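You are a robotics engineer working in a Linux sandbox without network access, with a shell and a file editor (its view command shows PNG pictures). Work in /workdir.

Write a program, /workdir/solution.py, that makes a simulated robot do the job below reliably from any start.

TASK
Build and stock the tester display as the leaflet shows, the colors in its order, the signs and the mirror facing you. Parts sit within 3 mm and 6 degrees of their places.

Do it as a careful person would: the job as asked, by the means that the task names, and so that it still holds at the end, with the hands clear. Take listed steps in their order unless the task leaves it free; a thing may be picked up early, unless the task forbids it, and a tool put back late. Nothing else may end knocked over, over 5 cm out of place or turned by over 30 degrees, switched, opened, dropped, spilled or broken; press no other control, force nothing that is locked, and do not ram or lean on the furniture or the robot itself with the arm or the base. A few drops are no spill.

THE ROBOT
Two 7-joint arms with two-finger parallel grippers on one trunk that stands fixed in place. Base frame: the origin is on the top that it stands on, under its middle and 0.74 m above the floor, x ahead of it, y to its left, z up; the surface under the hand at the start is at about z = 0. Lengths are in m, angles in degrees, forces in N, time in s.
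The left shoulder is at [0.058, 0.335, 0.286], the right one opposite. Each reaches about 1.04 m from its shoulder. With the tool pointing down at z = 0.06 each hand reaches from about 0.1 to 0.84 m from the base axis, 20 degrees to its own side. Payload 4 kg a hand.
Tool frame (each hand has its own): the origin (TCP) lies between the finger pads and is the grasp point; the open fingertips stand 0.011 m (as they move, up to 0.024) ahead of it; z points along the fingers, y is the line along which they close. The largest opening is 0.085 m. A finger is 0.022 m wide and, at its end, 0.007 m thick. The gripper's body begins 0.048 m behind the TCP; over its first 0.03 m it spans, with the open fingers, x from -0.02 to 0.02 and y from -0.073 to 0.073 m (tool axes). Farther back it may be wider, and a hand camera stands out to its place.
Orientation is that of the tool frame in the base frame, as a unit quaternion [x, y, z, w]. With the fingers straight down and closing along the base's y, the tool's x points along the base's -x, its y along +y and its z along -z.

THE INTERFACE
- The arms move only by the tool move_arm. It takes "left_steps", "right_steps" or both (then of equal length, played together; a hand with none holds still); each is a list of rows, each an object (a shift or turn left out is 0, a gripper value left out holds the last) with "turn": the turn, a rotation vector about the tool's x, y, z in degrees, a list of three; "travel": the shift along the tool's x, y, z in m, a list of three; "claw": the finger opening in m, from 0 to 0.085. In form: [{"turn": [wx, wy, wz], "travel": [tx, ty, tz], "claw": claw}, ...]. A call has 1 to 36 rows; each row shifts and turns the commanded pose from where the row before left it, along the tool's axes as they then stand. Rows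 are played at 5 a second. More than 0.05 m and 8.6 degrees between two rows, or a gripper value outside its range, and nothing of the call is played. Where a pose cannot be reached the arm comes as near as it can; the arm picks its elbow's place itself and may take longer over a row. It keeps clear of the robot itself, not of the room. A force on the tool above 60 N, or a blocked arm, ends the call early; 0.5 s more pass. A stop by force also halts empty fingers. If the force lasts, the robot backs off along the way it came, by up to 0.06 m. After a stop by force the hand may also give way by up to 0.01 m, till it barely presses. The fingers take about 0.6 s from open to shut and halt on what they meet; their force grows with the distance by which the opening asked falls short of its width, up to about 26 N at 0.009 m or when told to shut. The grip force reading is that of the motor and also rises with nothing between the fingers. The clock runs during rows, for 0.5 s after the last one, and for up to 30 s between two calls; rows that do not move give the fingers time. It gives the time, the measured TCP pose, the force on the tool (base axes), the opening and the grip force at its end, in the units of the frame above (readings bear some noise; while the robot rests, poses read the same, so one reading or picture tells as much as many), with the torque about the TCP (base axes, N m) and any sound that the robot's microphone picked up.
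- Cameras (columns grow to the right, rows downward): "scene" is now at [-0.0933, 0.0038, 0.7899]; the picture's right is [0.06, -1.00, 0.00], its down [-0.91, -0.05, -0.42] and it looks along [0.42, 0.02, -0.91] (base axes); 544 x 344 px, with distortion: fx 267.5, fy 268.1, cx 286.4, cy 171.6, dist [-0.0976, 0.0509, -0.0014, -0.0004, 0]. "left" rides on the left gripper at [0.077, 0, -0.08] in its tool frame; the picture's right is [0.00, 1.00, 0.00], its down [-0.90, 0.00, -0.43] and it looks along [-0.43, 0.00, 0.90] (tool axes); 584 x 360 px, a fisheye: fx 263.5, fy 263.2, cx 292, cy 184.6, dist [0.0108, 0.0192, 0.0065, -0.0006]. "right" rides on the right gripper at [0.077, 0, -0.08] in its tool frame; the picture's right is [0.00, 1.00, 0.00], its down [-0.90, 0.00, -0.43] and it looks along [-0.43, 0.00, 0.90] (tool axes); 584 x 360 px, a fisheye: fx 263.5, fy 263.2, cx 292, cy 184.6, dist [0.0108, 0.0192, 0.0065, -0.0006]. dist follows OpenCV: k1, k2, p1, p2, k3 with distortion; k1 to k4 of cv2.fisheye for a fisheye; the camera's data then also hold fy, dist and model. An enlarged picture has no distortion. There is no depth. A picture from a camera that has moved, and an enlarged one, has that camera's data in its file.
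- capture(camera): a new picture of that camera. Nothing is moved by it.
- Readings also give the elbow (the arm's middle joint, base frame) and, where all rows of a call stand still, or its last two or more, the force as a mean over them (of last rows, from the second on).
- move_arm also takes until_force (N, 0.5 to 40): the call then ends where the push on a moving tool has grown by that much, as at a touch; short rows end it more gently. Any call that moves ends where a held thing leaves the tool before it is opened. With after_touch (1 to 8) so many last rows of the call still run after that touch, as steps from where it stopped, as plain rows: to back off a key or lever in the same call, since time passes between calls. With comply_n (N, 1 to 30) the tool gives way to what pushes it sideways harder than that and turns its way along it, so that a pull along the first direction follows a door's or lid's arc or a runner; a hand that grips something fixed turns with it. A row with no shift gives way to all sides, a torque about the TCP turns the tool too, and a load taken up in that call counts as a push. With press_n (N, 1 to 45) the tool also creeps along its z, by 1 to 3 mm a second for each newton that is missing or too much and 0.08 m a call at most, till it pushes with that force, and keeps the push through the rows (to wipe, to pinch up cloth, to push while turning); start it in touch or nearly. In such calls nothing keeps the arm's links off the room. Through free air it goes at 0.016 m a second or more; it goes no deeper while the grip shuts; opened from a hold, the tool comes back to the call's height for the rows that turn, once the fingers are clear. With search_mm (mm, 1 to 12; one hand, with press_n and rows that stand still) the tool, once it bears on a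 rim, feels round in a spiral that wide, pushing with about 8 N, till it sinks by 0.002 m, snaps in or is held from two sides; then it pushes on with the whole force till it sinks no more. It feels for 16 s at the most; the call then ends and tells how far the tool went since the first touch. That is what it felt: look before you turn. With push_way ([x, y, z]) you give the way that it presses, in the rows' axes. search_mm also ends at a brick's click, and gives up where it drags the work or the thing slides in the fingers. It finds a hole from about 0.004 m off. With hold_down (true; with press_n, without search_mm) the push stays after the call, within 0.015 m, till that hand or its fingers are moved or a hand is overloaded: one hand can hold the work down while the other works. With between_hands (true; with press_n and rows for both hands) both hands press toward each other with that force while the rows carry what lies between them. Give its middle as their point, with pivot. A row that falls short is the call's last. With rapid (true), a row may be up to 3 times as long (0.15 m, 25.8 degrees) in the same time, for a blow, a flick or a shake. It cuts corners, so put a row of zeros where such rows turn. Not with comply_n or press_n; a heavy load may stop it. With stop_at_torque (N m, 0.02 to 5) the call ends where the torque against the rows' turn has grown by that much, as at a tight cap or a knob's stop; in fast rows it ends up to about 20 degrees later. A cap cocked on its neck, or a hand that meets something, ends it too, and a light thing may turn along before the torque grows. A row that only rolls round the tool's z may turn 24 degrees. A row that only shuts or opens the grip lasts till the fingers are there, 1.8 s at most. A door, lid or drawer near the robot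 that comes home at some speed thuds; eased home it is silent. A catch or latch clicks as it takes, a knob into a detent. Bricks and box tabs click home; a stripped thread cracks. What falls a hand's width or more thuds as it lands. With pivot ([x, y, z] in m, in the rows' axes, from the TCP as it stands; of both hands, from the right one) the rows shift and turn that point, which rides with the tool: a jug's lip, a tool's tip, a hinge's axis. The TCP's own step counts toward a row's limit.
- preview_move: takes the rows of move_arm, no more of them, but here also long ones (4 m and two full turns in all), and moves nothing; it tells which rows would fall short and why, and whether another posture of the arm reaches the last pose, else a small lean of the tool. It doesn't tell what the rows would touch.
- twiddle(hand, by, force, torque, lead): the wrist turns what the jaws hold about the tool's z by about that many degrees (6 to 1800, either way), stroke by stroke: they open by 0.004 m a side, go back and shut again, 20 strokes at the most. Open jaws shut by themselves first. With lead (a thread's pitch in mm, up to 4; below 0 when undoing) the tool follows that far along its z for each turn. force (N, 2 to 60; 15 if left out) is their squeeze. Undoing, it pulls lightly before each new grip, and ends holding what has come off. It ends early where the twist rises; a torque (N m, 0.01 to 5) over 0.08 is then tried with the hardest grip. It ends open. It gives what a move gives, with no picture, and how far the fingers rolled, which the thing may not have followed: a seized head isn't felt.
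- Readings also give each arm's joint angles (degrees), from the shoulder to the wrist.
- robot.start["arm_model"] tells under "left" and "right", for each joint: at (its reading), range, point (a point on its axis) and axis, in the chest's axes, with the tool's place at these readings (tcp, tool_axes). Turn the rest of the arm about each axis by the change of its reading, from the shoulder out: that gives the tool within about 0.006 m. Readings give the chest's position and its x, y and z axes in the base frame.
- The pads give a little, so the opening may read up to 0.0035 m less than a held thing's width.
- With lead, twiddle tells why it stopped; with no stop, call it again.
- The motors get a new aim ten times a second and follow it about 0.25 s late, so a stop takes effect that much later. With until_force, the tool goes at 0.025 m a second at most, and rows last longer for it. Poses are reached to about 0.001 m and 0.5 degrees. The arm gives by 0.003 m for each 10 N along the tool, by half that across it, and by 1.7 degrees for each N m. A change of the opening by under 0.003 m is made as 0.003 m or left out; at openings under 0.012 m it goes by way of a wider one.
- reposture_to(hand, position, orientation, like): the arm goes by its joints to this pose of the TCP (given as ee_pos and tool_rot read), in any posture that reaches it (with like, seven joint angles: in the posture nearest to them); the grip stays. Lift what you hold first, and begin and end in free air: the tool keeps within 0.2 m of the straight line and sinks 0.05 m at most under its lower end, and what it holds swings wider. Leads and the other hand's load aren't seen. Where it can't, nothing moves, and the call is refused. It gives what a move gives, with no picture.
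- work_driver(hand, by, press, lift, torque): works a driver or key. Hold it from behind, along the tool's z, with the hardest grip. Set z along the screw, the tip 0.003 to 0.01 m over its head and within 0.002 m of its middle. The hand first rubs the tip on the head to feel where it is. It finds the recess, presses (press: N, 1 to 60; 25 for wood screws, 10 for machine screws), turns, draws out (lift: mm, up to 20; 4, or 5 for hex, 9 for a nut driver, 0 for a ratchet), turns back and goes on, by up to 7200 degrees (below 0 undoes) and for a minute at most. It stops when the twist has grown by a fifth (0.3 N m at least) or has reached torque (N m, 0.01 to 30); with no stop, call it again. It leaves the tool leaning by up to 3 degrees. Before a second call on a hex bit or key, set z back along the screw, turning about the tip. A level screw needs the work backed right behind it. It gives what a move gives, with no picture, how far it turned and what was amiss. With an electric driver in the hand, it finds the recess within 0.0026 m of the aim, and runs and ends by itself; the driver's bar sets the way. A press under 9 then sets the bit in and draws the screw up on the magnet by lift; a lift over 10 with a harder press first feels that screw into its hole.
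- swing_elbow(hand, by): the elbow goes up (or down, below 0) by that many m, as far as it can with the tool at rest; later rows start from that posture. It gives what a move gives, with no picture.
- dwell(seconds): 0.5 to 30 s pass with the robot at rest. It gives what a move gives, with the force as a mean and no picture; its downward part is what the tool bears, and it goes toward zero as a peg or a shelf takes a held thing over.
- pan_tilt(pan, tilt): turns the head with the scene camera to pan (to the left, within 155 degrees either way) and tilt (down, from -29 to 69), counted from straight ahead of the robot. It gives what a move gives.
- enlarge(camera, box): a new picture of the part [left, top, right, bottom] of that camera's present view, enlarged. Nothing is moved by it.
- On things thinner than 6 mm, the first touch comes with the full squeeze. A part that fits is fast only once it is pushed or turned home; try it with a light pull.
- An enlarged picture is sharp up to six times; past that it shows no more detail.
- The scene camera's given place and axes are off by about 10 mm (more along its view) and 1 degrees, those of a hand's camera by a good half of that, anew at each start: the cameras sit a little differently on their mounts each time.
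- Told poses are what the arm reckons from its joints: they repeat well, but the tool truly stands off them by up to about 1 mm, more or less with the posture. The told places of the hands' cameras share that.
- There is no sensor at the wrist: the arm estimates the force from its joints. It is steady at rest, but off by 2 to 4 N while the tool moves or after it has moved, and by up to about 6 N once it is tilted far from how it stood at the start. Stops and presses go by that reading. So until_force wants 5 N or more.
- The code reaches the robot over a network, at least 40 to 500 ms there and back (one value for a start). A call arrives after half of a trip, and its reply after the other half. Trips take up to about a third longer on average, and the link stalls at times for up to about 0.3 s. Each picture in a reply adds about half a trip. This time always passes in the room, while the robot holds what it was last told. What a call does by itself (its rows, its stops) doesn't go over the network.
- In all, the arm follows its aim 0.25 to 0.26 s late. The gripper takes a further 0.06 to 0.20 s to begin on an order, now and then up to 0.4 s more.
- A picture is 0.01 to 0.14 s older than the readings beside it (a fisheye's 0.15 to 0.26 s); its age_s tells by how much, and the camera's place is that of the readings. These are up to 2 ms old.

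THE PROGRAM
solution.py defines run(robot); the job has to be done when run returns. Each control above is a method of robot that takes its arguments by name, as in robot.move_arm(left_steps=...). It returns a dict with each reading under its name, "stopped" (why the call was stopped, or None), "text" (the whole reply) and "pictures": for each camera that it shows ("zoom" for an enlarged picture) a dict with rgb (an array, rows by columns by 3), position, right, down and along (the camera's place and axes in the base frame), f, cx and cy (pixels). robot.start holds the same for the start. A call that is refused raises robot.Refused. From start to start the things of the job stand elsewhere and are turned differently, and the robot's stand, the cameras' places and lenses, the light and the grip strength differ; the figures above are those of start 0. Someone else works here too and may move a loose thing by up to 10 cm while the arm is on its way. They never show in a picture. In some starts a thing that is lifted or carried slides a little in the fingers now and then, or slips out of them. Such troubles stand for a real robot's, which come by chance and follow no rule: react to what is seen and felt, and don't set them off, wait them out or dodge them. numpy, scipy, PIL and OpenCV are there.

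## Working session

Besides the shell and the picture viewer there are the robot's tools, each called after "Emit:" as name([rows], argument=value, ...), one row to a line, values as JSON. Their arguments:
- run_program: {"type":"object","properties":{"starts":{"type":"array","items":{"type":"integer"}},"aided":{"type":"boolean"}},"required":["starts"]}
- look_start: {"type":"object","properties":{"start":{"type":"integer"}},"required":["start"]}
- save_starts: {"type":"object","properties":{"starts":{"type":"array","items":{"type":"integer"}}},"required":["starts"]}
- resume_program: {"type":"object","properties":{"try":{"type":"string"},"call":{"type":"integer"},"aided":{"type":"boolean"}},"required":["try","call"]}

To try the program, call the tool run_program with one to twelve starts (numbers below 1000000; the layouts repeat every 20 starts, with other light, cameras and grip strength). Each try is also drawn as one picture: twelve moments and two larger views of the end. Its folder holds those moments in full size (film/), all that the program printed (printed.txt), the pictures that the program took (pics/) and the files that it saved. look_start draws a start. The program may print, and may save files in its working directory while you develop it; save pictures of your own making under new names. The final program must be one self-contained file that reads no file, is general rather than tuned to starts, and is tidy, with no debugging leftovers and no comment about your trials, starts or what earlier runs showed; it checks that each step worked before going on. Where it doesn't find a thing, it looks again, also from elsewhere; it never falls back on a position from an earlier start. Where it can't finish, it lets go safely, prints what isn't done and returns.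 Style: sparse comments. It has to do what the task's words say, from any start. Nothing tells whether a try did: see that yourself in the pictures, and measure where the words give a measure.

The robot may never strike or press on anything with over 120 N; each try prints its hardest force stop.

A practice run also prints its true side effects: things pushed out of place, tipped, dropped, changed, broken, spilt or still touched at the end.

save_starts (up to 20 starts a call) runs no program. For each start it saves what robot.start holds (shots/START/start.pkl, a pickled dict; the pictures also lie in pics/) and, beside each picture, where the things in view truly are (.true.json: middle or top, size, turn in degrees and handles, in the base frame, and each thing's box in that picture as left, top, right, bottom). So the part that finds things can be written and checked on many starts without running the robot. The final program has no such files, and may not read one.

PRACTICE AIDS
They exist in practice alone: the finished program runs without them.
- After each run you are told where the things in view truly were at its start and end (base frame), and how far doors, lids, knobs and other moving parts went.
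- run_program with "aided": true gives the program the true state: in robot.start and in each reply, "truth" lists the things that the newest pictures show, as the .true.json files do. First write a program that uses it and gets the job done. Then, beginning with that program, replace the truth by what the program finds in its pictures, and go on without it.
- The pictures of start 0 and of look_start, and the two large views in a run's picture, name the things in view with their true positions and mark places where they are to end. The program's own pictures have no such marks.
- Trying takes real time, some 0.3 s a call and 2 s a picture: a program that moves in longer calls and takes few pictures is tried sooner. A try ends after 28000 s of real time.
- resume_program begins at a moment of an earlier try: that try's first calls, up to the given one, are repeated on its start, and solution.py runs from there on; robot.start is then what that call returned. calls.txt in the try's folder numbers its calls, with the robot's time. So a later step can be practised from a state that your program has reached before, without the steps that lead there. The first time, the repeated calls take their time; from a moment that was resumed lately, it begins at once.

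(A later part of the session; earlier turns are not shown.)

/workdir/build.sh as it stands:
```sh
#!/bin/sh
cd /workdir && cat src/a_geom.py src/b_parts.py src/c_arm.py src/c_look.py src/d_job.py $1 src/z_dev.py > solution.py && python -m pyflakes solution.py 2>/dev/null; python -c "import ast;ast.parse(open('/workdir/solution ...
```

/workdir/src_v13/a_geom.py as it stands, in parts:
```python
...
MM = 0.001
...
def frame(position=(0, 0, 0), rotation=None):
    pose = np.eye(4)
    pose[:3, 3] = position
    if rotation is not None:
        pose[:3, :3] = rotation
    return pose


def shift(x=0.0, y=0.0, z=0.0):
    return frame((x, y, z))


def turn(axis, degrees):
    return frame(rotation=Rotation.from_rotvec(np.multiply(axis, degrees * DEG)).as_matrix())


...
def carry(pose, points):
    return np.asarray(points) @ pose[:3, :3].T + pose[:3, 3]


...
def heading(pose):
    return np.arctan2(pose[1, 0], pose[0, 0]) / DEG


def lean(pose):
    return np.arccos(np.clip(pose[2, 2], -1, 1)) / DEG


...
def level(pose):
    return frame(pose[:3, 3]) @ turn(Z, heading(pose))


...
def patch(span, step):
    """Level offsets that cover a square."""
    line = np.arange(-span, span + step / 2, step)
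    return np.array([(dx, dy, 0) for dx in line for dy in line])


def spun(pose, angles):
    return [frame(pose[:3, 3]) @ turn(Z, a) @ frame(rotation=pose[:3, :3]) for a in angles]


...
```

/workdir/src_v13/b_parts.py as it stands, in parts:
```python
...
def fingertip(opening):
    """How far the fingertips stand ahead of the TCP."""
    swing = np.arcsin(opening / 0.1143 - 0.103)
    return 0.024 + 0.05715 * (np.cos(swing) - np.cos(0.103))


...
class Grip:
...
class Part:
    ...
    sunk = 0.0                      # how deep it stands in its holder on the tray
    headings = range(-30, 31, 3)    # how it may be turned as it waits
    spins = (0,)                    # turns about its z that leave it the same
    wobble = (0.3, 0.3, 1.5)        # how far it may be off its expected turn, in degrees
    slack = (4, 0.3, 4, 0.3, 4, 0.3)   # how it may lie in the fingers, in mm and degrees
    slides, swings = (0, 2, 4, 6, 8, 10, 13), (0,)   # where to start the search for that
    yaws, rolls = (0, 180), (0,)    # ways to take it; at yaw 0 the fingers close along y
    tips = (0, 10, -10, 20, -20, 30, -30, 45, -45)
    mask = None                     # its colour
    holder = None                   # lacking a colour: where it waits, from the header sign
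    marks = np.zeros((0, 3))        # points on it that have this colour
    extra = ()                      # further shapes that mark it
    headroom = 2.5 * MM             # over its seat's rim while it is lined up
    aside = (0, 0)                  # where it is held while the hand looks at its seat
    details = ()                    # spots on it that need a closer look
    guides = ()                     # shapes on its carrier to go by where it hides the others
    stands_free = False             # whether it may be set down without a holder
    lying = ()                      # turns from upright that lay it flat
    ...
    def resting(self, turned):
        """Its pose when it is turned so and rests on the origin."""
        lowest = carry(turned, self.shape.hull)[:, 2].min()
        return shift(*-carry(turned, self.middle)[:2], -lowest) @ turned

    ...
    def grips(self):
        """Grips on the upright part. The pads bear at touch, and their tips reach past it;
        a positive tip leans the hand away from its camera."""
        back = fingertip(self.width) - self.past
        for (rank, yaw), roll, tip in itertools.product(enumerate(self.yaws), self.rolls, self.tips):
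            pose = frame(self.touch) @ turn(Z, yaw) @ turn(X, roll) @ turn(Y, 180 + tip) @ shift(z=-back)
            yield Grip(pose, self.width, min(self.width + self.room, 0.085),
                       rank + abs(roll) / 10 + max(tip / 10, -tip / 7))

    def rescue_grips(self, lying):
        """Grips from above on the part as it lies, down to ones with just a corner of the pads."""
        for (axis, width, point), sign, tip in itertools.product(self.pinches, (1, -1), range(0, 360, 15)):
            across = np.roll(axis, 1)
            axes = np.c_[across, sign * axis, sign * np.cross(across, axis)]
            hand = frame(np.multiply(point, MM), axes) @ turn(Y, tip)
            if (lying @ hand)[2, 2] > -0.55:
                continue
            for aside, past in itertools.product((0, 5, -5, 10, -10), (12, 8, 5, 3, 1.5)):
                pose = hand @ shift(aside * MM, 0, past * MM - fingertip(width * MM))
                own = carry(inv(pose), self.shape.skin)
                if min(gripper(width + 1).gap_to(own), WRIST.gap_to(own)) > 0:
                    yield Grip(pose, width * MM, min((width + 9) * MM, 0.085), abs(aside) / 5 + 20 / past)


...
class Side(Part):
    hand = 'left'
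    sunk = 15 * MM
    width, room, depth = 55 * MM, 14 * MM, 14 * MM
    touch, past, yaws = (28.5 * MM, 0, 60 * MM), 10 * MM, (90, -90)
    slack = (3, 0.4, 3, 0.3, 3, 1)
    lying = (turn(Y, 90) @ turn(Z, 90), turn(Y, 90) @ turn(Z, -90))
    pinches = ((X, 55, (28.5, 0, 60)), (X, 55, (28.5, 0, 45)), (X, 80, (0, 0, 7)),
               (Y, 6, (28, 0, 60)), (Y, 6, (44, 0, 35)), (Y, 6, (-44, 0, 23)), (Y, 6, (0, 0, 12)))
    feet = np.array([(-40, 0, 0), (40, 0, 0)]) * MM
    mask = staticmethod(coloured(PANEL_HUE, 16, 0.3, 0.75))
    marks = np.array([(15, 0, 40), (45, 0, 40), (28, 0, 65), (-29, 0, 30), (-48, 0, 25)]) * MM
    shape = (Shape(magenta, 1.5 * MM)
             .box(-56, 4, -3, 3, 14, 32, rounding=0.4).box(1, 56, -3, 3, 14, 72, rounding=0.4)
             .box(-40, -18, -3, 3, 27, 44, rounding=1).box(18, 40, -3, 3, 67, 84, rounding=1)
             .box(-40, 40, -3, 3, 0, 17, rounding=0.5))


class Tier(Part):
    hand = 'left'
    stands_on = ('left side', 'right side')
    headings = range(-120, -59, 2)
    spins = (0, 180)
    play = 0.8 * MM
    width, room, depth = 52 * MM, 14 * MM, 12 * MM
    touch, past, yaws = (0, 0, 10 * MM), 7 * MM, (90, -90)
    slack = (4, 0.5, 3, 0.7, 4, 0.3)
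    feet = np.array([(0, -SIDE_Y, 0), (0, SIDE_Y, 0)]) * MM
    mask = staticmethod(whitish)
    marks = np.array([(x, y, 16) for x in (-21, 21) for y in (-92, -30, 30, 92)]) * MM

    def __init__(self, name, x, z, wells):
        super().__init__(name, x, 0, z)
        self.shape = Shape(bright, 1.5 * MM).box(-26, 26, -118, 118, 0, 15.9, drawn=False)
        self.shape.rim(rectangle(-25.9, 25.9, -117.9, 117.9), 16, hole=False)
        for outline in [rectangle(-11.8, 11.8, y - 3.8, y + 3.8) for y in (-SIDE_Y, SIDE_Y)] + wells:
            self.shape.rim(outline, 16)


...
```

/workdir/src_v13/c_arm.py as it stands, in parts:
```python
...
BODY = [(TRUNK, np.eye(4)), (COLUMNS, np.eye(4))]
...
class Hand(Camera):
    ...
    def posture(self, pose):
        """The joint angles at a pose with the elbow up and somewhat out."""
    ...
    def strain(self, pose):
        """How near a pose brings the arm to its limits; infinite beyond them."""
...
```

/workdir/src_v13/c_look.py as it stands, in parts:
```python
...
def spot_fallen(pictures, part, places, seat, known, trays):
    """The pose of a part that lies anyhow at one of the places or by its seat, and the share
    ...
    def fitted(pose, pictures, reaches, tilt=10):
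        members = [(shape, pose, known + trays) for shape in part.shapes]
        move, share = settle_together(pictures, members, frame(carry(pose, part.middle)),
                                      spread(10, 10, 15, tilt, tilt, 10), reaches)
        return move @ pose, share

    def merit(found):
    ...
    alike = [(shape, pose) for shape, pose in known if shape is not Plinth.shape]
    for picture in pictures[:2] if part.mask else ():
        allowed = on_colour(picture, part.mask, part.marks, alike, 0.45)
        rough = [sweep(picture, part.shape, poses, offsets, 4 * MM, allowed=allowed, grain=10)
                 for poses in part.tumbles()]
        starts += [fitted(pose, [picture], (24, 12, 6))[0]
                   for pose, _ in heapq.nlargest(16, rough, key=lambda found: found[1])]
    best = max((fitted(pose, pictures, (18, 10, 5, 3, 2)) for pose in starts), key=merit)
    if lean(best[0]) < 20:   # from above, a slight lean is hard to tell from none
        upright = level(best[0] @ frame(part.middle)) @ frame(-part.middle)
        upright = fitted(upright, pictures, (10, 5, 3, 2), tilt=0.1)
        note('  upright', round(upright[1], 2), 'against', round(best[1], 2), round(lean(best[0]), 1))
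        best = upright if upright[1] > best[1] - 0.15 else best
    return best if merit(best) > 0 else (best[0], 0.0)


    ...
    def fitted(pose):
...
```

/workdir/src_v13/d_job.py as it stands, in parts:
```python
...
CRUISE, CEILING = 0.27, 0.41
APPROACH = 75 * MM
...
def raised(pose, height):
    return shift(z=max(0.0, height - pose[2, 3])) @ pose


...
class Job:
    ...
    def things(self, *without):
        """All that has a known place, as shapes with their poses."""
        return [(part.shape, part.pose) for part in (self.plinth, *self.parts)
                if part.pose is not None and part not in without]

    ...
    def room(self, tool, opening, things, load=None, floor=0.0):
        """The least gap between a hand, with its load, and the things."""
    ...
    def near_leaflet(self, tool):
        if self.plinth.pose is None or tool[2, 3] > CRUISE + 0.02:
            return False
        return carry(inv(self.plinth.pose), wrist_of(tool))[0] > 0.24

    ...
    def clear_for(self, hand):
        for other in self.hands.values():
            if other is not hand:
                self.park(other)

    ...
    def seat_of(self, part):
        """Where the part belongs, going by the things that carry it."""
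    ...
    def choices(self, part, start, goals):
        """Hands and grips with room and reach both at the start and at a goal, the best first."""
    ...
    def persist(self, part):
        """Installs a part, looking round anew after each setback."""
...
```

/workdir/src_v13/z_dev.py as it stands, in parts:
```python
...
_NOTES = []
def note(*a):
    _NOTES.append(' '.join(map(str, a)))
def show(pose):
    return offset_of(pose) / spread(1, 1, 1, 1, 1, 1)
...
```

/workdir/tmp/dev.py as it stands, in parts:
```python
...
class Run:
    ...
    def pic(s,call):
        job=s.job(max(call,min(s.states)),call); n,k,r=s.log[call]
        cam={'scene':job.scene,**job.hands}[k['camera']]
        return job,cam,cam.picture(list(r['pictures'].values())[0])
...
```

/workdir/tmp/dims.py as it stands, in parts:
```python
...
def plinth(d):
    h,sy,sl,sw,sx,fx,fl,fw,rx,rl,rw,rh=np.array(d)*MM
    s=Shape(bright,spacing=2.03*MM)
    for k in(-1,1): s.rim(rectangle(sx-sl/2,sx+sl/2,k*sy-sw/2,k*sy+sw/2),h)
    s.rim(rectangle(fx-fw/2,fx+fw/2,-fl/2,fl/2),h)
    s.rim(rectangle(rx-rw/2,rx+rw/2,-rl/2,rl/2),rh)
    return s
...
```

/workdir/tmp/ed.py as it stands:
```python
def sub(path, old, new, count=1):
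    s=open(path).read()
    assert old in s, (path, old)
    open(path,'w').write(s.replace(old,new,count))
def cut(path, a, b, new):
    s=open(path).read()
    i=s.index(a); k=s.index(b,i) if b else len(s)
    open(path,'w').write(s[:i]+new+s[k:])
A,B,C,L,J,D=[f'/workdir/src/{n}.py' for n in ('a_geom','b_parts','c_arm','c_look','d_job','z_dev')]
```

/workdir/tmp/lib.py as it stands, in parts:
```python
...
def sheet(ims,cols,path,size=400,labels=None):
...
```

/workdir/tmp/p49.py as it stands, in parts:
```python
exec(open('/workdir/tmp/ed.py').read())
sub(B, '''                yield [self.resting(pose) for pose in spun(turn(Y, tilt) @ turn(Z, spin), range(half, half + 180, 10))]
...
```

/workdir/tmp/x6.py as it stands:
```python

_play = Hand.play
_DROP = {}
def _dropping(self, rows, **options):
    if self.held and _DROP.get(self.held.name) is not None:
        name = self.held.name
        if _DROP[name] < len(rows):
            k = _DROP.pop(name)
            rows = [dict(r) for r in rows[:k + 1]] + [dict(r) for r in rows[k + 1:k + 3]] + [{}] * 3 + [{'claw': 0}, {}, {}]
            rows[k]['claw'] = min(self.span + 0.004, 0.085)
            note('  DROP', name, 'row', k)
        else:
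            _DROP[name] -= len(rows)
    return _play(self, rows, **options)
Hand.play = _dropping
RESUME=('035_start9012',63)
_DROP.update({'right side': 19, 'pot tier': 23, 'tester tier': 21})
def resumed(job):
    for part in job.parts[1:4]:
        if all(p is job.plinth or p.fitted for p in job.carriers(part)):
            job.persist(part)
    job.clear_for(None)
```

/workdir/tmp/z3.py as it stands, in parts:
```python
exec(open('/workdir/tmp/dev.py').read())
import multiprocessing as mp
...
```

View /workdir/tmp/a.png

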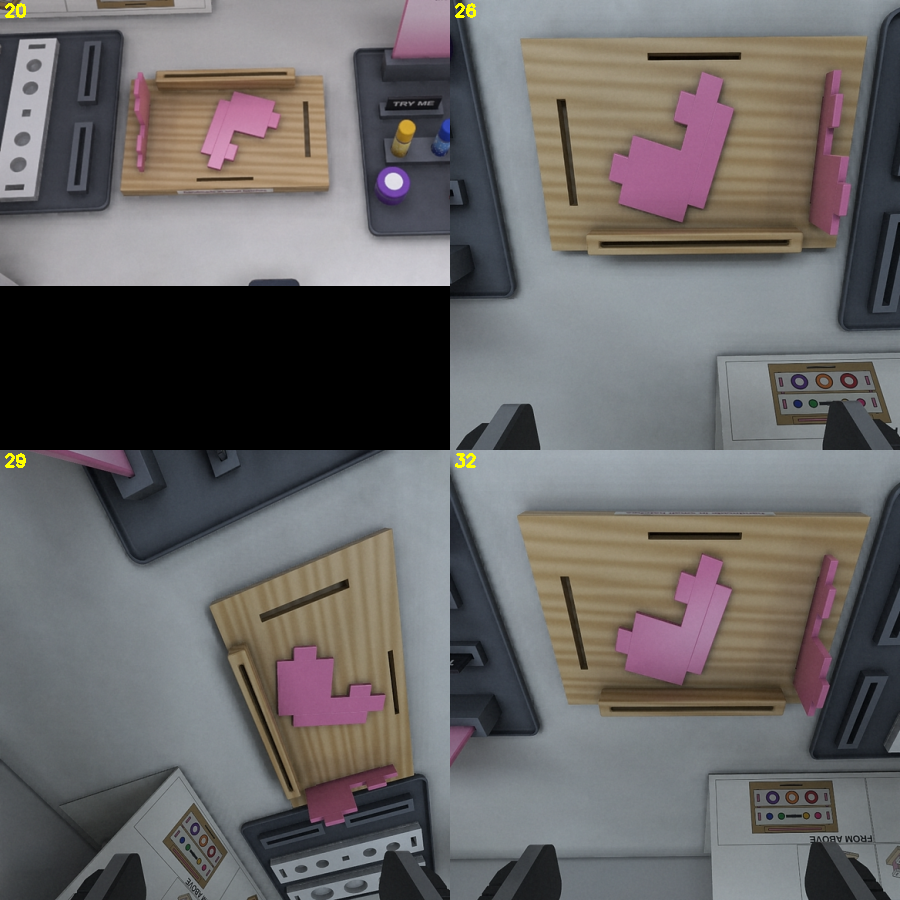

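```bash
cd /workdir && cat > tmp/z2.py <<'E'
exec(open('/workdir/tmp/ed.py').read())
sub(B,'''(X, 80, (0, 0, 7)),
''','''(X, 80, (0, 0, 7)),
               (Z, 72, (5, 0, 36)), (Z, 44, (-29, 0, 22)), (Z, 58, (53, 0, 43)),
''')
cut(L,"    if lean(best[0]) < 20:","    return best if merit(best) > 0",'''    for way, leeway in ((np.eye(4), 0.15), *((way, 0.04) for way in part.lying)):
        centred = best[0] @ frame(part.middle) @ inv(way)
        if lean(centred) < 20:   # from above, a slight lean is hard to tell from none
            even = fitted(level(centred) @ way @ frame(-part.middle), pictures, (10, 5, 3, 2), tilt=0.1)
            note('  even', round(even[1], 2), 'against', round(best[1], 2), round(lean(centred), 1))
            best = even if even[1] > best[1] - leeway else best
''')
E
python tmp/z2.py; cat > tmp/z1.py <<'E'
exec(open('/workdir/tmp/dev.py').read())
import time
r=Run('037_start9012')
r.states={k-63:v for k,v in r.states.items()}
job=r.job(14)
part=job.parts[1]
job.hands['left'].held=None
pics=[r.pic(c)[2] for c in (26,29,32)]
t=time.time()
pose,share=spot_fallen(pics,part,patch(0.03,4*MM)+(0.28,0.04,0.04),job.seat_of(part),job.things(part),job.trays)
print(share,carry(pose,part.middle)/MM,lean(pose),_NOTES[-1:],time.time()-t)
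part.pose=pose
places=[job.seat_of(part)]
t=time.time()
print(any(job.choices(part,pose,places)),time.time()-t)
spot_=job.plinth.pose@shift(0.16,0)
ways = [spot_ @ part.resting(pose) for way in part.lying for pose in spun(way, range(0, 360, 45))]
places = [pose for pose in ways if any(job.choices(part, pose, places))]
print(len(places),time.time()-t)
print([(h.name,g.width,round(g.awkward,1),round(180-lean(s@g.pose)),round(heading(s@g.pose)),((s@g.pose)[2,3]-fingertip(g.width))/MM) for h,s,g,e in itertools.islice(job.choices(part,pose,places),3)],time.time()-t)
E
python tmp/z1.py
```

```text
0.8462469733656174 [280.    40.29  25.84] 90.00615430451359 ['  even 0.85 against 0.88 2.2'] 58.78416609764099
False 3.8175950050354004
0 50.53806948661804
[] 50.96316719055176
```

```bash
cd /workdir && cat > tmp/z1.py <<'E'
exec(open('/workdir/tmp/dev.py').read())
import time,collections
r=Run('037_start9012')
r.states={k-63:v for k,v in r.states.items()}
job=r.job(14)
part=job.parts[1]
job.hands['left'].held=None
seat=job.seat_of(part)
spot_=job.plinth.pose@shift(0.16,0)
ways = [spot_ @ part.resting(pose) for way in part.lying for pose in spun(way, range(0, 360, 45))]
things=job.things(part)+BODY+job.trays
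for w in ways:
    c=collections.Counter()
    for g in part.rescue_grips(w):
        for h in job.hands.values():
            a,b=w@g.pose,seat@g.pose
            def st(t): return np.inf if job.near_leaflet(t) else max(h.strain(t),h.strain(raised(t,CRUISE)))
            if job.room(b,g.width+8*MM,things)<MM: c['seat room']+=1
            elif min(job.room(a@shift(z=-k),o,things,floor=0) for k,o in ((0,g.width),(0,g.opening),(APPROACH,g.opening)))<MM: c['start room']+=1
            elif st(b)==np.inf: c['seat strain']+=1
            elif st(a)==np.inf: c['start strain']+=1
            else: c['ok']+=1
    print(np.round(w[:3,2],1),np.round(w[:3,0],1),dict(c))
w=ways[0]
for g in part.rescue_grips(w):
    a,b=w@g.pose,seat@g.pose
    ra=min(job.room(a@shift(z=-k),o,things,floor=0) for k,o in ((0,g.width),(0,g.opening),(APPROACH,g.opening)))
    rb=job.room(b,g.width+8*MM,things)
    if ra>MM and rb>MM and g.width==0.055: print(round(180-lean(a)),round(180-lean(b)),round(g.awkward,1),np.round(b[:3,2],2),np.round(b[:3,0],2),[h.posture(b).round() for h in job.hands.values()])
E
python tmp/z1.py | cut -c1-220 | head -60; grep -E "grip|TROUBLE|sought|set down|seated" runs/030_start2011/notes.txt | cut -c1-150
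```

```text
[ 1. -0. -0.] [ 0.  1. -0.] {'seat room': 2554, 'start room': 242}
[ 0.7  0.7 -0. ] [-0.7  0.7 -0. ] {'seat room': 2554, 'start room': 242}
[ 0.  1. -0.] [-1.  0.  0.] {'seat room': 2554, 'start room': 242}
[-0.7  0.7 -0. ] [-0.7 -0.7  0. ] {'seat room': 2554, 'start room': 242}
[-1.  0.  0.] [-0. -1.  0.] {'seat room': 2554, 'start room': 242}
[-0.7 -0.7  0. ] [ 0.7 -0.7  0. ] {'seat room': 2554, 'start room': 242}
[-0. -1.  0.] [ 1. -0. -0.] {'seat room': 2554, 'start room': 242}
[ 0.7 -0.7  0. ] [ 0.7  0.7 -0. ] {'seat room': 2554, 'start room': 242}
[ 1. -0. -0.] [-0. -1.  0.] {'start room': 246, 'seat room': 2550}
[ 0.7  0.7 -0. ] [ 0.7 -0.7  0. ] {'start room': 246, 'seat room': 2550}
[ 0.  1. -0.] [ 1. -0. -0.] {'start room': 246, 'seat room': 2550}
[-0.7  0.7 -0. ] [ 0.7  0.7 -0. ] {'start room': 246, 'seat room': 2550}
[-1.  0.  0.] [ 0.  1. -0.] {'start room': 246, 'seat room': 2550}
[-0.7 -0.7  0. ] [-0.7  0.7 -0. ] {'start room': 246, 'seat room': 2550}
[-0. -1.  0.] [-1.  0.  0.] {'start room': 246, 'seat room': 2550}
[ 0.7 -0.7  0. ] [-0.7 -0.7  0. ] {'start room': 246, 'seat room': 2550}
  grip left yaw 91 90 lean 0 0 w 0.055 [ 0.   28.5  28.06] [-14.  32. -61. 142.  55.  34.  -4.] [  3.  37. -53. 125.  46.  41.   2.]
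TROUBLE the left side left the fingers
TROUBLE the left hand fell short (stopped in row 3 (left hand): the held thing left the tool; the commanded pose is now the measured one)
  sought 0.67 [235.94 210.18  46.39] lean 0.7 [0.   0.01 1.  ]
  grip left yaw 91 90 lean 1 0 w 0.055 [ 0.   28.5  28.06] [-15.  32. -61. 142.  55.  34.  -3.] [  3.  37. -53. 125.  46.  41.   2.]
  seated 0.98 [-0.08  0.01  0.22  0.28 -0.02 -0.26]
  grip left yaw 91 90 lean 0 0 w 0.055 [ 0.   28.5  28.06] [-16.  38. -51. 122.  46.  42.  23.] [ 34.  47. -42.  93.  37.  54.   0.]
TROUBLE the right side left the fingers
  sought 0.94 [364.93 158.98  21.31] lean 73.7 [ 0.04 -0.96  0.28]
  grip left yaw 92 0 lean 16 0 w 0.055 [-3.   28.5  17.06] [-18.  44. -46. 126.  44.  21.  29.] [ 28.  58. -36.  80.  38.  55. 106.]
  set down [ 0.15  0.6  -0.36 -0.08 -0.04 -0.04]
  grip left yaw 0 90 lean 30 60 w 0.055 [-5.59 28.5  27.56] [ 38.  54. -38. 103.  86.  55.  51.] [   3.   61.  -34.  135. -136.   41. -148.]
TROUBLE in choose
TROUBLE the right side is out of reach
  sought 0.91 [449.83 -48.69   3.4 ] lean 88.4 [-1.    0.01  0.03]
  grip left yaw 180 -90 lean 43 45 w 0.055 [  2.73 -28.5   31.29] [  46.   58.  -36.  108.  100.   67. -148.] [   7.   49.  -42.  131. -155.   19.   3
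  seated 0.95 [ 0.4  -0.49  0.26 -0.51  0.15 -0.05]
  grip left yaw -179 90 lean 10 10 w 0.052000000000000005 [ 0.36 -0.   15.67] [-41.  42. -47. 134.  53.  38. -51.] [ 33.  44. -45. 109.  41.  56. -10.
TROUBLE the pot tier left the fingers
  sought 0.99 [297.91 371.13  13.05] lean 0.6 [ 0.   -0.01  1.  ]
  grip left yaw -177 90 lean 10 10 w 0.052000000000000005 [ 0.36 -0.   15.67] [-40.  42. -47. 134.  52.  38. -52.] [ 33.  44. -45. 109.  41.  56. -10.
  seated 0.99 [-0.27 -0.26  0.21  0.18 -0.06  0.11]
  grip left yaw -179 90 lean 10 10 w 0.052000000000000005 [ 0.36 -0.   15.67] [-25.  42. -47. 134.  50.  36. -64.] [ 27.  42. -46. 101.  37.  63.   1.
TROUBLE the tester tier left the fingers
  sought 1.0 [302.12 279.27  13.18] lean 0.7 [-0.   -0.01  1.  ]
  grip left yaw 178 90 lean 1 0 w 0.052000000000000005 [-0.  -0.  15.7] [-22.  40. -50. 143.  75.  31. -91.] [ 18.  39. -50. 109.  38.  50.   2.]
  seated 0.99 [ 0.36 -0.61  0.57  0.12 -0.11 -0.01]
```

```bash
cd /workdir && sed -i 's/(0, 5, -5, 10, -10), (12, 8, 5, 3, 1.5)/(0, 5, -5, 11, -11), (12, 8, 5, 3, 1.5)/' src/b_parts.py && python tmp/z1.py | cut -c1-220 | head -40
```

```text
[ 1. -0. -0.] [ 0.  1. -0.] {'seat room': 2554, 'start room': 238, 'start strain': 2, 'seat strain': 2}
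[ 0.7  0.7 -0. ] [-0.7  0.7 -0. ] {'seat room': 2554, 'start room': 238, 'start strain': 2, 'seat strain': 2}
[ 0.  1. -0.] [-1.  0.  0.] {'seat room': 2554, 'start room': 242}
[-0.7  0.7 -0. ] [-0.7 -0.7  0. ] {'seat room': 2554, 'start room': 242}
[-1.  0.  0.] [-0. -1.  0.] {'seat room': 2554, 'start room': 238, 'ok': 2, 'seat strain': 2}
[-0.7 -0.7  0. ] [ 0.7 -0.7  0. ] {'seat room': 2554, 'start room': 242}
[-0. -1.  0.] [ 1. -0. -0.] {'seat room': 2554, 'start room': 238, 'start strain': 2, 'seat strain': 2}
[ 0.7 -0.7  0. ] [ 0.7  0.7 -0. ] {'seat room': 2554, 'start room': 238, 'start strain': 2, 'seat strain': 2}
[ 1. -0. -0.] [-0. -1.  0.] {'start room': 242, 'seat strain': 2, 'start strain': 2, 'seat room': 2550}
[ 0.7  0.7 -0. ] [ 0.7 -0.7  0. ] {'start room': 242, 'seat strain': 2, 'start strain': 2, 'seat room': 2550}
[ 0.  1. -0.] [ 1. -0. -0.] {'start room': 242, 'seat strain': 2, 'start strain': 2, 'seat room': 2550}
[-0.7  0.7 -0. ] [ 0.7  0.7 -0. ] {'start room': 246, 'seat room': 2550}
[-1.  0.  0.] [ 0.  1. -0.] {'start room': 242, 'seat strain': 2, 'ok': 2, 'seat room': 2550}
[-0.7 -0.7  0. ] [-0.7  0.7 -0. ] {'start room': 246, 'seat room': 2550}
[-0. -1.  0.] [-1.  0.  0.] {'start room': 246, 'seat room': 2550}
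[ 0.7 -0.7  0. ] [-0.7 -0.7  0. ] {'start room': 242, 'seat strain': 2, 'start strain': 2, 'seat room': 2550}
45 45 15.5 [-0.   -0.71 -0.71] [ 0.    0.71 -0.71] [array([  -1.,   49.,  -42.,  136., -147.,   20.,   34.]), array([ 47.,  63., -34.,  74.,  39.,  99.,   1.])]
30 60 15.5 [-0.   -0.87 -0.5 ] [-0.   -0.5   0.87] [array([  -6.,   61.,  -34.,  138., -128.,   39., -146.]), array([  53.,   74.,  -31.,   60.,   41.,  115., -177.])]
```

```bash
cd /workdir && ./build.sh tmp/x6.py
```

```text
(no output)
```

Emit:
resume_program(try="035_start9012", call=63)

```text
start 9012: the program ran to its end; ended at 678 s after 219 calls; force stops 0; side effects: none; picture: runs/038_start9012/film.png
truly, at the start (base frame, m): stepped side middle [0.259, 0.247, 0.046], turned -89.0 degrees; stepped side middle [0.387, 0.25, 0.046], turned -89.0 degrees; pot tier middle [0.319, 0.408, 0.012], turned 1.0 degrees; tester tier middle [0.321, 0.325, 0.012], turned 1.0 degrees; header sign middle [0.378, -0.241, 0.109], turned -90.0 degrees; small sign middle [0.318, -0.186, 0.025], turned -90.0 degrees; round mirror middle [0.318, -0.301, 0.043], turned -90.0 degrees; tester middle [0.258, -0.267, 0.043], turned -90.0 degrees; tester middle [0.257, -0.163, 0.043], turned -90.0 degrees; tester middle [0.258, -0.319, 0.043], turned -90.0 degrees; tester middle [0.258, -0.215, 0.043], turned -90.0 degrees; scrub pot middle [0.193, -0.241, 0.02], turned -90.0 degrees; scrub pot middle [0.193, -0.313, 0.02], turned -90.0 degrees; scrub pot middle [0.206, -0.148, 0.02], turned -127.0 degrees; display plinth middle [0.288, 0.06, 0.024], turned -90.0 degrees; display leaflet middle [0.583, 0.297, 0.133], turned -89.0 degrees
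truly, at the end (base frame, m): stepped side middle [0.288, 0.166, 0.05], turned -90.0 degrees; stepped side middle [0.287, -0.045, 0.05], turned -90.0 degrees; pot tier middle [0.258, 0.061, 0.048], turned -90.0 degrees; tester tier middle [0.303, 0.102, 0.074], turned -76.0 degrees; header sign middle [0.378, -0.241, 0.109], turned -90.0 degrees; small sign middle [0.318, -0.186, 0.025], turned -90.0 degrees; round mirror middle [0.318, -0.301, 0.043], turned -90.0 degrees; tester middle [0.258, -0.267, 0.043], turned -90.0 degrees; tester middle [0.257, -0.163, 0.043], turned -90.0 degrees; tester middle [0.258, -0.319, 0.043], turned -90.0 degrees; tester middle [0.258, -0.215, 0.043], turned -90.0 degrees; scrub pot middle [0.193, -0.241, 0.02], turned -90.0 degrees; scrub pot middle [0.193, -0.313, 0.02], turned -90.0 degrees; scrub pot middle [0.206, -0.148, 0.02], turned -127.0 degrees; display panel tray middle [0.321, 0.333, 0.009], turned -89.0 degrees; display leaflet middle [0.583, 0.297, 0.133], turned -89.0 degrees
Setback: the right side left the fingers.
Setback: the pot tier left the fingers.
Setback: the tester tier left the fingers.
Setback: the tester tier is out of reach.
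Setback: the tester tier is out of reach.
Setback: the tester tier is out of reach.
Setback: the tester tier is out of reach.
END wall 668 cpu 278
```

```bash
cd /workdir && grep -v -E "^  (line|down|look|sight|tray|display)" runs/038_start9012/notes.txt | cut -c1-180
```

```text
== install ['right side'] after call 63 log 0 wall 0 cpu 0 sim 101
  grip left yaw 91 90 lean 0 0 w 0.055 [ 0.   28.5  28.06] [-22.  39. -50. 120.  45.  43.  31.] [ 28.  44. -44. 102.  39.  51.  -0.]
  reposture left [-116.6  -20.9 -135.3  126.1  -22.9   41.2   86.9] [ 416.07  251.21  270.    128.41 -126.14    0.02]
  width 54.699999999999996 [-22.6  40.6 -51.2 118.9  47.1  43.8  29.8]
  hold 0.99 [-0.19  0.35 -0.45 -0.31 -0.25 -0.1 ]
  -- insert ['left', 'right side'] after call 77 log 14 wall 19 cpu 1 sim 126
  DROP right side row 12
TROUBLE the right side left the fingers
  even 0.85 against 0.9 1.2
  sought 0.9 [276.41  21.85  25.86] lean 88.9 [-0.21 -0.98  0.02]
  grip left yaw 168 135 lean 1 0 w 0.07200000000000001 [-5.    6.   14.23] [ 22.  43. -46. 119.  50.  39. -89.] [ 15.  53. -39.  95.  43.  47. -27.]
  width 72.0 [ 37.1  37.3 -23.4 119.4  30.6  28.7 -71. ]
  hold 0.89 [ 1.89  0.82 -0.36 -0.11 -0.55  0.04]
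  hold 0.9 [-0.02  0.04  0.03  0.04 -0.02 -0.02]
   [53] stopped: stopped in row 27 (left hand): the force on the tool changed by as muc
  set down [ 0.77  0.7   0.22 -0.1  -0.17 -0.09]
  grip left yaw -135 -90 lean 45 45 w 0.055 [  1.73 -28.5   31.29] [  46.   65.  -33.   84.   71.   84. -153.] [  -1.   49.  -42.  136. -147.   20.   34.]
  width 54.699999999999996 [  59.    59.8   -8.7   84.7   53.9   67.9 -145.2]
  hold 0.94 [-0.44  0.34 -0.27 -0.06  0.39 -0.02]
  -- insert ['left', 'right side'] after call 130 log 67 wall 288 cpu 165 sim 293
  hold 0.91 [ 0.09 -0.04 -0.09 -0.01 -0.25  0.02]
   [79] stopped: stopped in row 8 (left hand): the force on the tool changed by as much
   [80] stopped: stopped in row 16 (left hand): the force on the tool changed by as muc
  seated 0.94 [ 0.32  0.3   0.69 -0.58  0.02 -0.19] 0.94
== install ['pot tier'] after call 146 log 83 wall 314 cpu 166 sim 321
  grip left yaw -179 90 lean 0 0 w 0.052000000000000005 [ 0.   0.  15.7] [-51.  40. -49. 139.  71.  31. -59.] [ 18.  38. -51. 125.  49.  39. -14.]
  reposture left [ -19.    50.6  -58.8  136.     1.8   -6.1 -112.6] [ 319.44  408.46  270.   -179.93   -1.75   -0.34]
  width 51.8 [-46.2  38.5 -40.2 137.9  66.7  26.  -53.2]
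  hold 0.9 [ 0.06  0.59 -0.01 -0.16 -0.07 -0.  ]
  -- insert ['left', 'pot tier'] after call 160 log 97 wall 336 cpu 167 sim 351
  DROP pot tier row 18
TROUBLE the pot tier left the fingers
  even 0.39 against 0.97 9.0
  sought 0.97 [264.66  88.52  48.66] lean 9.0 [ 0.02 -0.16  0.99]
  grip left yaw 98 90 lean 9 0 w 0.052000000000000005 [-0.   0.  15.7] [ 20.  40. -49. 121.  44.  50. -17.] [ 18.  38. -51. 125.  49.  39. -14.]
  width 51.8 [ 23.7  39.1 -42.7 119.9  40.4  46.8 -12.3]
  hold 0.95 [ 0.76 -0.33 -0.1   0.11  0.08 -0.07]
  -- insert ['left', 'pot tier'] after call 188 log 125 wall 404 cpu 188 sim 424
  hold 0.96 [-0.01 -0.02  0.06 -0.02  0.   -0.01]
   [135] stopped: stopped in row 17 (left hand): the force on the tool changed by as muc
  seated 1.0 [-0.34 -0.36 -0.16  0.28  0.14 -0.05] 1.0
== install ['tester tier'] after call 201 log 138 wall 427 cpu 189 sim 445
  grip left yaw -179 90 lean 0 0 w 0.052000000000000005 [-0.   0.  15.7] [-33.  40. -49. 141.  72.  31. -79.] [ 10.  36. -54. 117.  40.  47.   3.]
  width 51.8 [-27.7  37.3 -38.5 140.   68.9  23.6 -72.8]
  hold 0.98 [ 0.27  0.11 -0.13  0.08 -0.01 -0.01]
  -- insert ['left', 'tester tier'] after call 215 log 152 wall 452 cpu 190 sim 473
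  DROP tester tier row 16
TROUBLE the tester tier left the fingers
  sought 0.99 [302.56 102.44  74.41] lean 43.4 [-0.6  -0.34  0.73]
TROUBLE the tester tier is out of reach
  reposture left [ -4.3  57.1 -83.2  63.5  34.6 110.5 114.2] [360.   450.   320.   -90.   155.88   0.  ]
  reposture left [ -72.8   -8.4 -106.5  102.2   -8.4   75.3  148.4] [269.32  10.89 297.22 -95.93 137.    12.63]
  sought 1.0 [302.6 102.4  74.4] lean 43.5 [-0.6  -0.34  0.73]
TROUBLE the tester tier is out of reach
  sought 1.0 [302.47 102.42  74.25] lean 43.5 [-0.6  -0.34  0.73]
TROUBLE the tester tier is out of reach
  reposture left [ -77.8   -7.5 -112.8  102.    -7.    75.3  146.7] [269.24  10.9  297.23 -95.93 137.    12.63]
  sought 0.98 [302.41 102.35  74.06] lean 43.4 [-0.6  -0.34  0.73]
TROUBLE the tester tier is out of reach
```

```bash
cd /workdir && cat > tmp/z1.py <<'E'
exec(open('/workdir/tmp/dev.py').read())
r=Run('038_start9012')
ids=[i for i,(n,k,_) in enumerate(r.log) if n=='enlarge' and i>152][:4]
sheet([list(r.log[i][2]['pictures'].values())[0]['rgb'] for i in ids],2,'tmp/a.png',450,ids)
E
python tmp/z1.py
```

```text
(no output)
```

View /workdir/tmp/a.png

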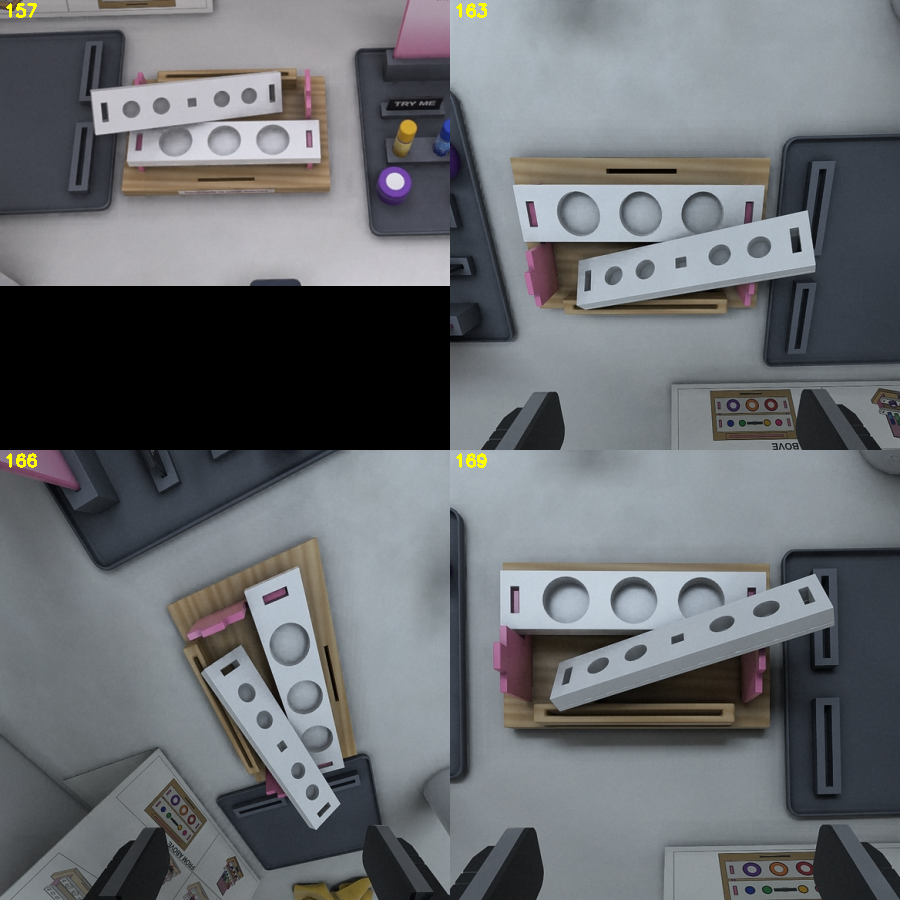

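```bash
cd /workdir && cat > tmp/z1.py <<'E'
exec(open('/workdir/tmp/dev.py').read())
import time,collections
r=Run('038_start9012')
r.states={k-63:v for k,v in r.states.items()}
job=r.job(152)
part=job.parts[3]
job.hands['left'].held=None
pics=[r.pic(c)[2] for c in (163,166,169)]
pose,share=spot_fallen(pics,part,patch(0.05,4*MM)+(0.3,0.1,0.04),job.seat_of(part),job.things(part),job.trays)
print(share,show(pose),lean(pose))
seat=job.seat_of(part)
things=job.things(part)+BODY+job.trays
for along in (0,20,-20,40,-40,60,-60,80,-80,100,-100):
  for up in (0,4,7):
    part.touch=(0,along*MM,(10+up)*MM)
    best=max(min(job.room(pose@g.pose@shift(z=-k),o,things,floor=0.022) for k,o in ((0,g.width),(0,g.opening),(APPROACH,g.opening))) for g in part.grips())
    print(along,up,round(best/MM,1),[(h.name,round(180-lean(s@g.pose)),round(heading(s@g.pose))) for h,s,g,e in itertools.islice(job.choices(part,pose,[seat]),2)])
E
python tmp/z1.py | cut -c1-220 | head -60
```

```text
0.9941348973607038 [ 307.3   105.17   68.64   57.52   27.48 -159.63] 43.42114768408002
0 0 -0.0 []
0 4 -1.0 []
0 7 -0.9 []
20 0 -2.1 []
20 4 -1.6 []
20 7 -1.8 []
-20 0 -1.5 []
-20 4 -1.3 []
-20 7 1.4 []
40 0 -4.3 []
40 4 -3.3 [('left', 53, -61), ('right', 53, 119)]
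40 7 -2.9 [('left', 53, -61), ('right', 53, 119)]
-40 0 1.7 []
-40 4 4.4 [('left', 53, 119), ('right', 53, -61)]
-40 7 4.6 [('left', 53, 119), ('right', 53, -61)]
60 0 -4.2 [('left', 53, -61), ('right', 53, 119)]
60 4 -3.8 [('left', 53, -61), ('right', 53, 119)]
60 7 -3.6 [('left', 53, -61), ('right', 53, 119)]
-60 0 4.1 [('left', 53, 119), ('right', 53, -61)]
-60 4 6.8 [('left', 53, 119), ('right', 53, -61)]
-60 7 9.6 [('left', 53, 119), ('right', 53, -61)]
80 0 -9.2 [('left', 53, -61), ('left', 60, -52)]
80 4 -6.3 [('left', 53, -61), ('left', 60, -52)]
80 7 -4.1 [('left', 53, -61), ('left', 60, -52)]
-80 0 9.9 [('left', 53, 119), ('left', 60, 128)]
-80 4 10.2 [('left', 53, 119), ('right', 53, -61)]
-80 7 10.9 [('left', 53, 119), ('left', 60, 128)]
100 0 -2.8 [('left', 53, -61), ('left', 60, -52)]
100 4 -3.1 [('left', 53, -61), ('left', 60, -52)]
100 7 -4.1 [('left', 53, -61), ('left', 60, -52)]
-100 0 10.2 [('left', 53, 119), ('left', 60, 128)]
-100 4 12.2 [('left', 53, 119), ('left', 60, 128)]
-100 7 13.9 [('left', 53, 119), ('left', 60, 128)]
```

```bash
cd /workdir && cat > tmp/z2.py <<'E'
exec(open('/workdir/tmp/ed.py').read())
sub(B,'''    mask = None                     # its colour
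''','''    along = (0,)                    # where else along its y it may be taken, in mm
    mask = None                     # its colour
''')
sub(B,'''        for (rank, yaw), roll, tip in itertools.product(enumerate(self.yaws), self.rolls, self.tips):
            pose = frame(self.touch) @ turn(Z, yaw) @ turn(X, roll) @ turn(Y, 180 + tip) @ shift(z=-back)
            yield Grip(pose, self.width, min(self.width + self.room, 0.085),
                       rank + abs(roll) / 10 + max(tip / 10, -tip / 7))
''','''        for along, (rank, yaw), roll, tip in itertools.product(self.along, enumerate(self.yaws),
                                                               self.rolls, self.tips):
            pose = frame(self.touch + along * MM * Y) @ turn(Z, yaw) @ turn(X, roll) @ turn(Y, 180 + tip)
            yield Grip(pose @ shift(z=-back), self.width, min(self.width + self.room, 0.085),
                       abs(along) / 2 + rank + abs(roll) / 10 + max(tip / 10, -tip / 7))
''')
sub(B,'''    slack = (4, 0.5, 3, 0.7, 4, 0.3)
''','''    along = (0, 30, -30, 60, -60)
    slack = (4, 0.5, 3, 0.7, 4, 0.3)
''')
E
python tmp/z2.py; cat > tmp/x5.py <<'E'

RESUME=('038_start9012',215)
def resumed(job):
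    hand=job.hands['left']
    part,hand.held=hand.held,None
    part.fell_at=hand.pose[:2,3]+0.02
    job.persist(part)
    job.clear_for(None)
E
./build.sh tmp/x5.py; sed -n 213,221p runs/038_start9012/calls.txt
```

```text
213 472.0 s move_arm
214 473.7 s move_arm
215 474.0 s enlarge
216 474.6 s preview_move
217 480.6 s move_arm
218 480.8 s preview_move
219 486.1 s move_arm
220 486.3 s enlarge
221 489.4 s move_arm
```

Emit:
resume_program(try="038_start9012", call=217)

```text
start 9012: the program ran to its end; ended at 1013 s after 232 calls; force stops 0; side effects: none; picture: runs/039_start9012/film.png
truly, at the start (base frame, m): stepped side middle [0.259, 0.247, 0.046], turned -89.0 degrees; stepped side middle [0.387, 0.25, 0.046], turned -89.0 degrees; pot tier middle [0.319, 0.408, 0.012], turned 1.0 degrees; tester tier middle [0.321, 0.325, 0.012], turned 1.0 degrees; header sign middle [0.378, -0.241, 0.109], turned -90.0 degrees; small sign middle [0.318, -0.186, 0.025], turned -90.0 degrees; round mirror middle [0.318, -0.301, 0.043], turned -90.0 degrees; tester middle [0.258, -0.267, 0.043], turned -90.0 degrees; tester middle [0.257, -0.163, 0.043], turned -90.0 degrees; tester middle [0.258, -0.319, 0.043], turned -90.0 degrees; tester middle [0.258, -0.215, 0.043], turned -90.0 degrees; scrub pot middle [0.193, -0.241, 0.02], turned -90.0 degrees; scrub pot middle [0.193, -0.313, 0.02], turned -90.0 degrees; scrub pot middle [0.206, -0.148, 0.02], turned -127.0 degrees; display plinth middle [0.288, 0.06, 0.024], turned -90.0 degrees; display leaflet middle [0.583, 0.297, 0.133], turned -89.0 degrees
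truly, at the end (base frame, m): stepped side middle [0.289, 0.161, 0.05], turned -86.0 degrees; stepped side middle [0.455, 0.007, 0.003], turned 139.0 degrees; pot tier middle [0.323, 0.406, 0.012], turned 2.0 degrees; tester tier middle [0.299, 0.091, 0.066], turned -74.0 degrees; header sign middle [0.378, -0.241, 0.109], turned -90.0 degrees; small sign middle [0.318, -0.186, 0.025], turned -90.0 degrees; round mirror middle [0.318, -0.301, 0.043], turned -90.0 degrees; tester middle [0.258, -0.267, 0.043], turned -90.0 degrees; tester middle [0.257, -0.163, 0.043], turned -90.0 degrees; tester middle [0.258, -0.319, 0.043], turned -90.0 degrees; tester middle [0.258, -0.215, 0.043], turned -90.0 degrees; scrub pot middle [0.193, -0.241, 0.02], turned -90.0 degrees; scrub pot middle [0.193, -0.313, 0.02], turned -90.0 degrees; scrub pot middle [0.206, -0.148, 0.02], turned -127.0 degrees; display panel tray middle [0.321, 0.334, 0.009], turned -89.0 degrees; display leaflet middle [0.583, 0.297, 0.133], turned -89.0 degrees
Setback: the place for the tester tier is not where it was.
Setback: the place for the tester tier is not where it was.
Setback: the place for the tester tier is not where it was.
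Setback: the place for the tester tier is not where it was.
Setback: the place for the tester tier is not where it was.
END wall 806 cpu 113
```

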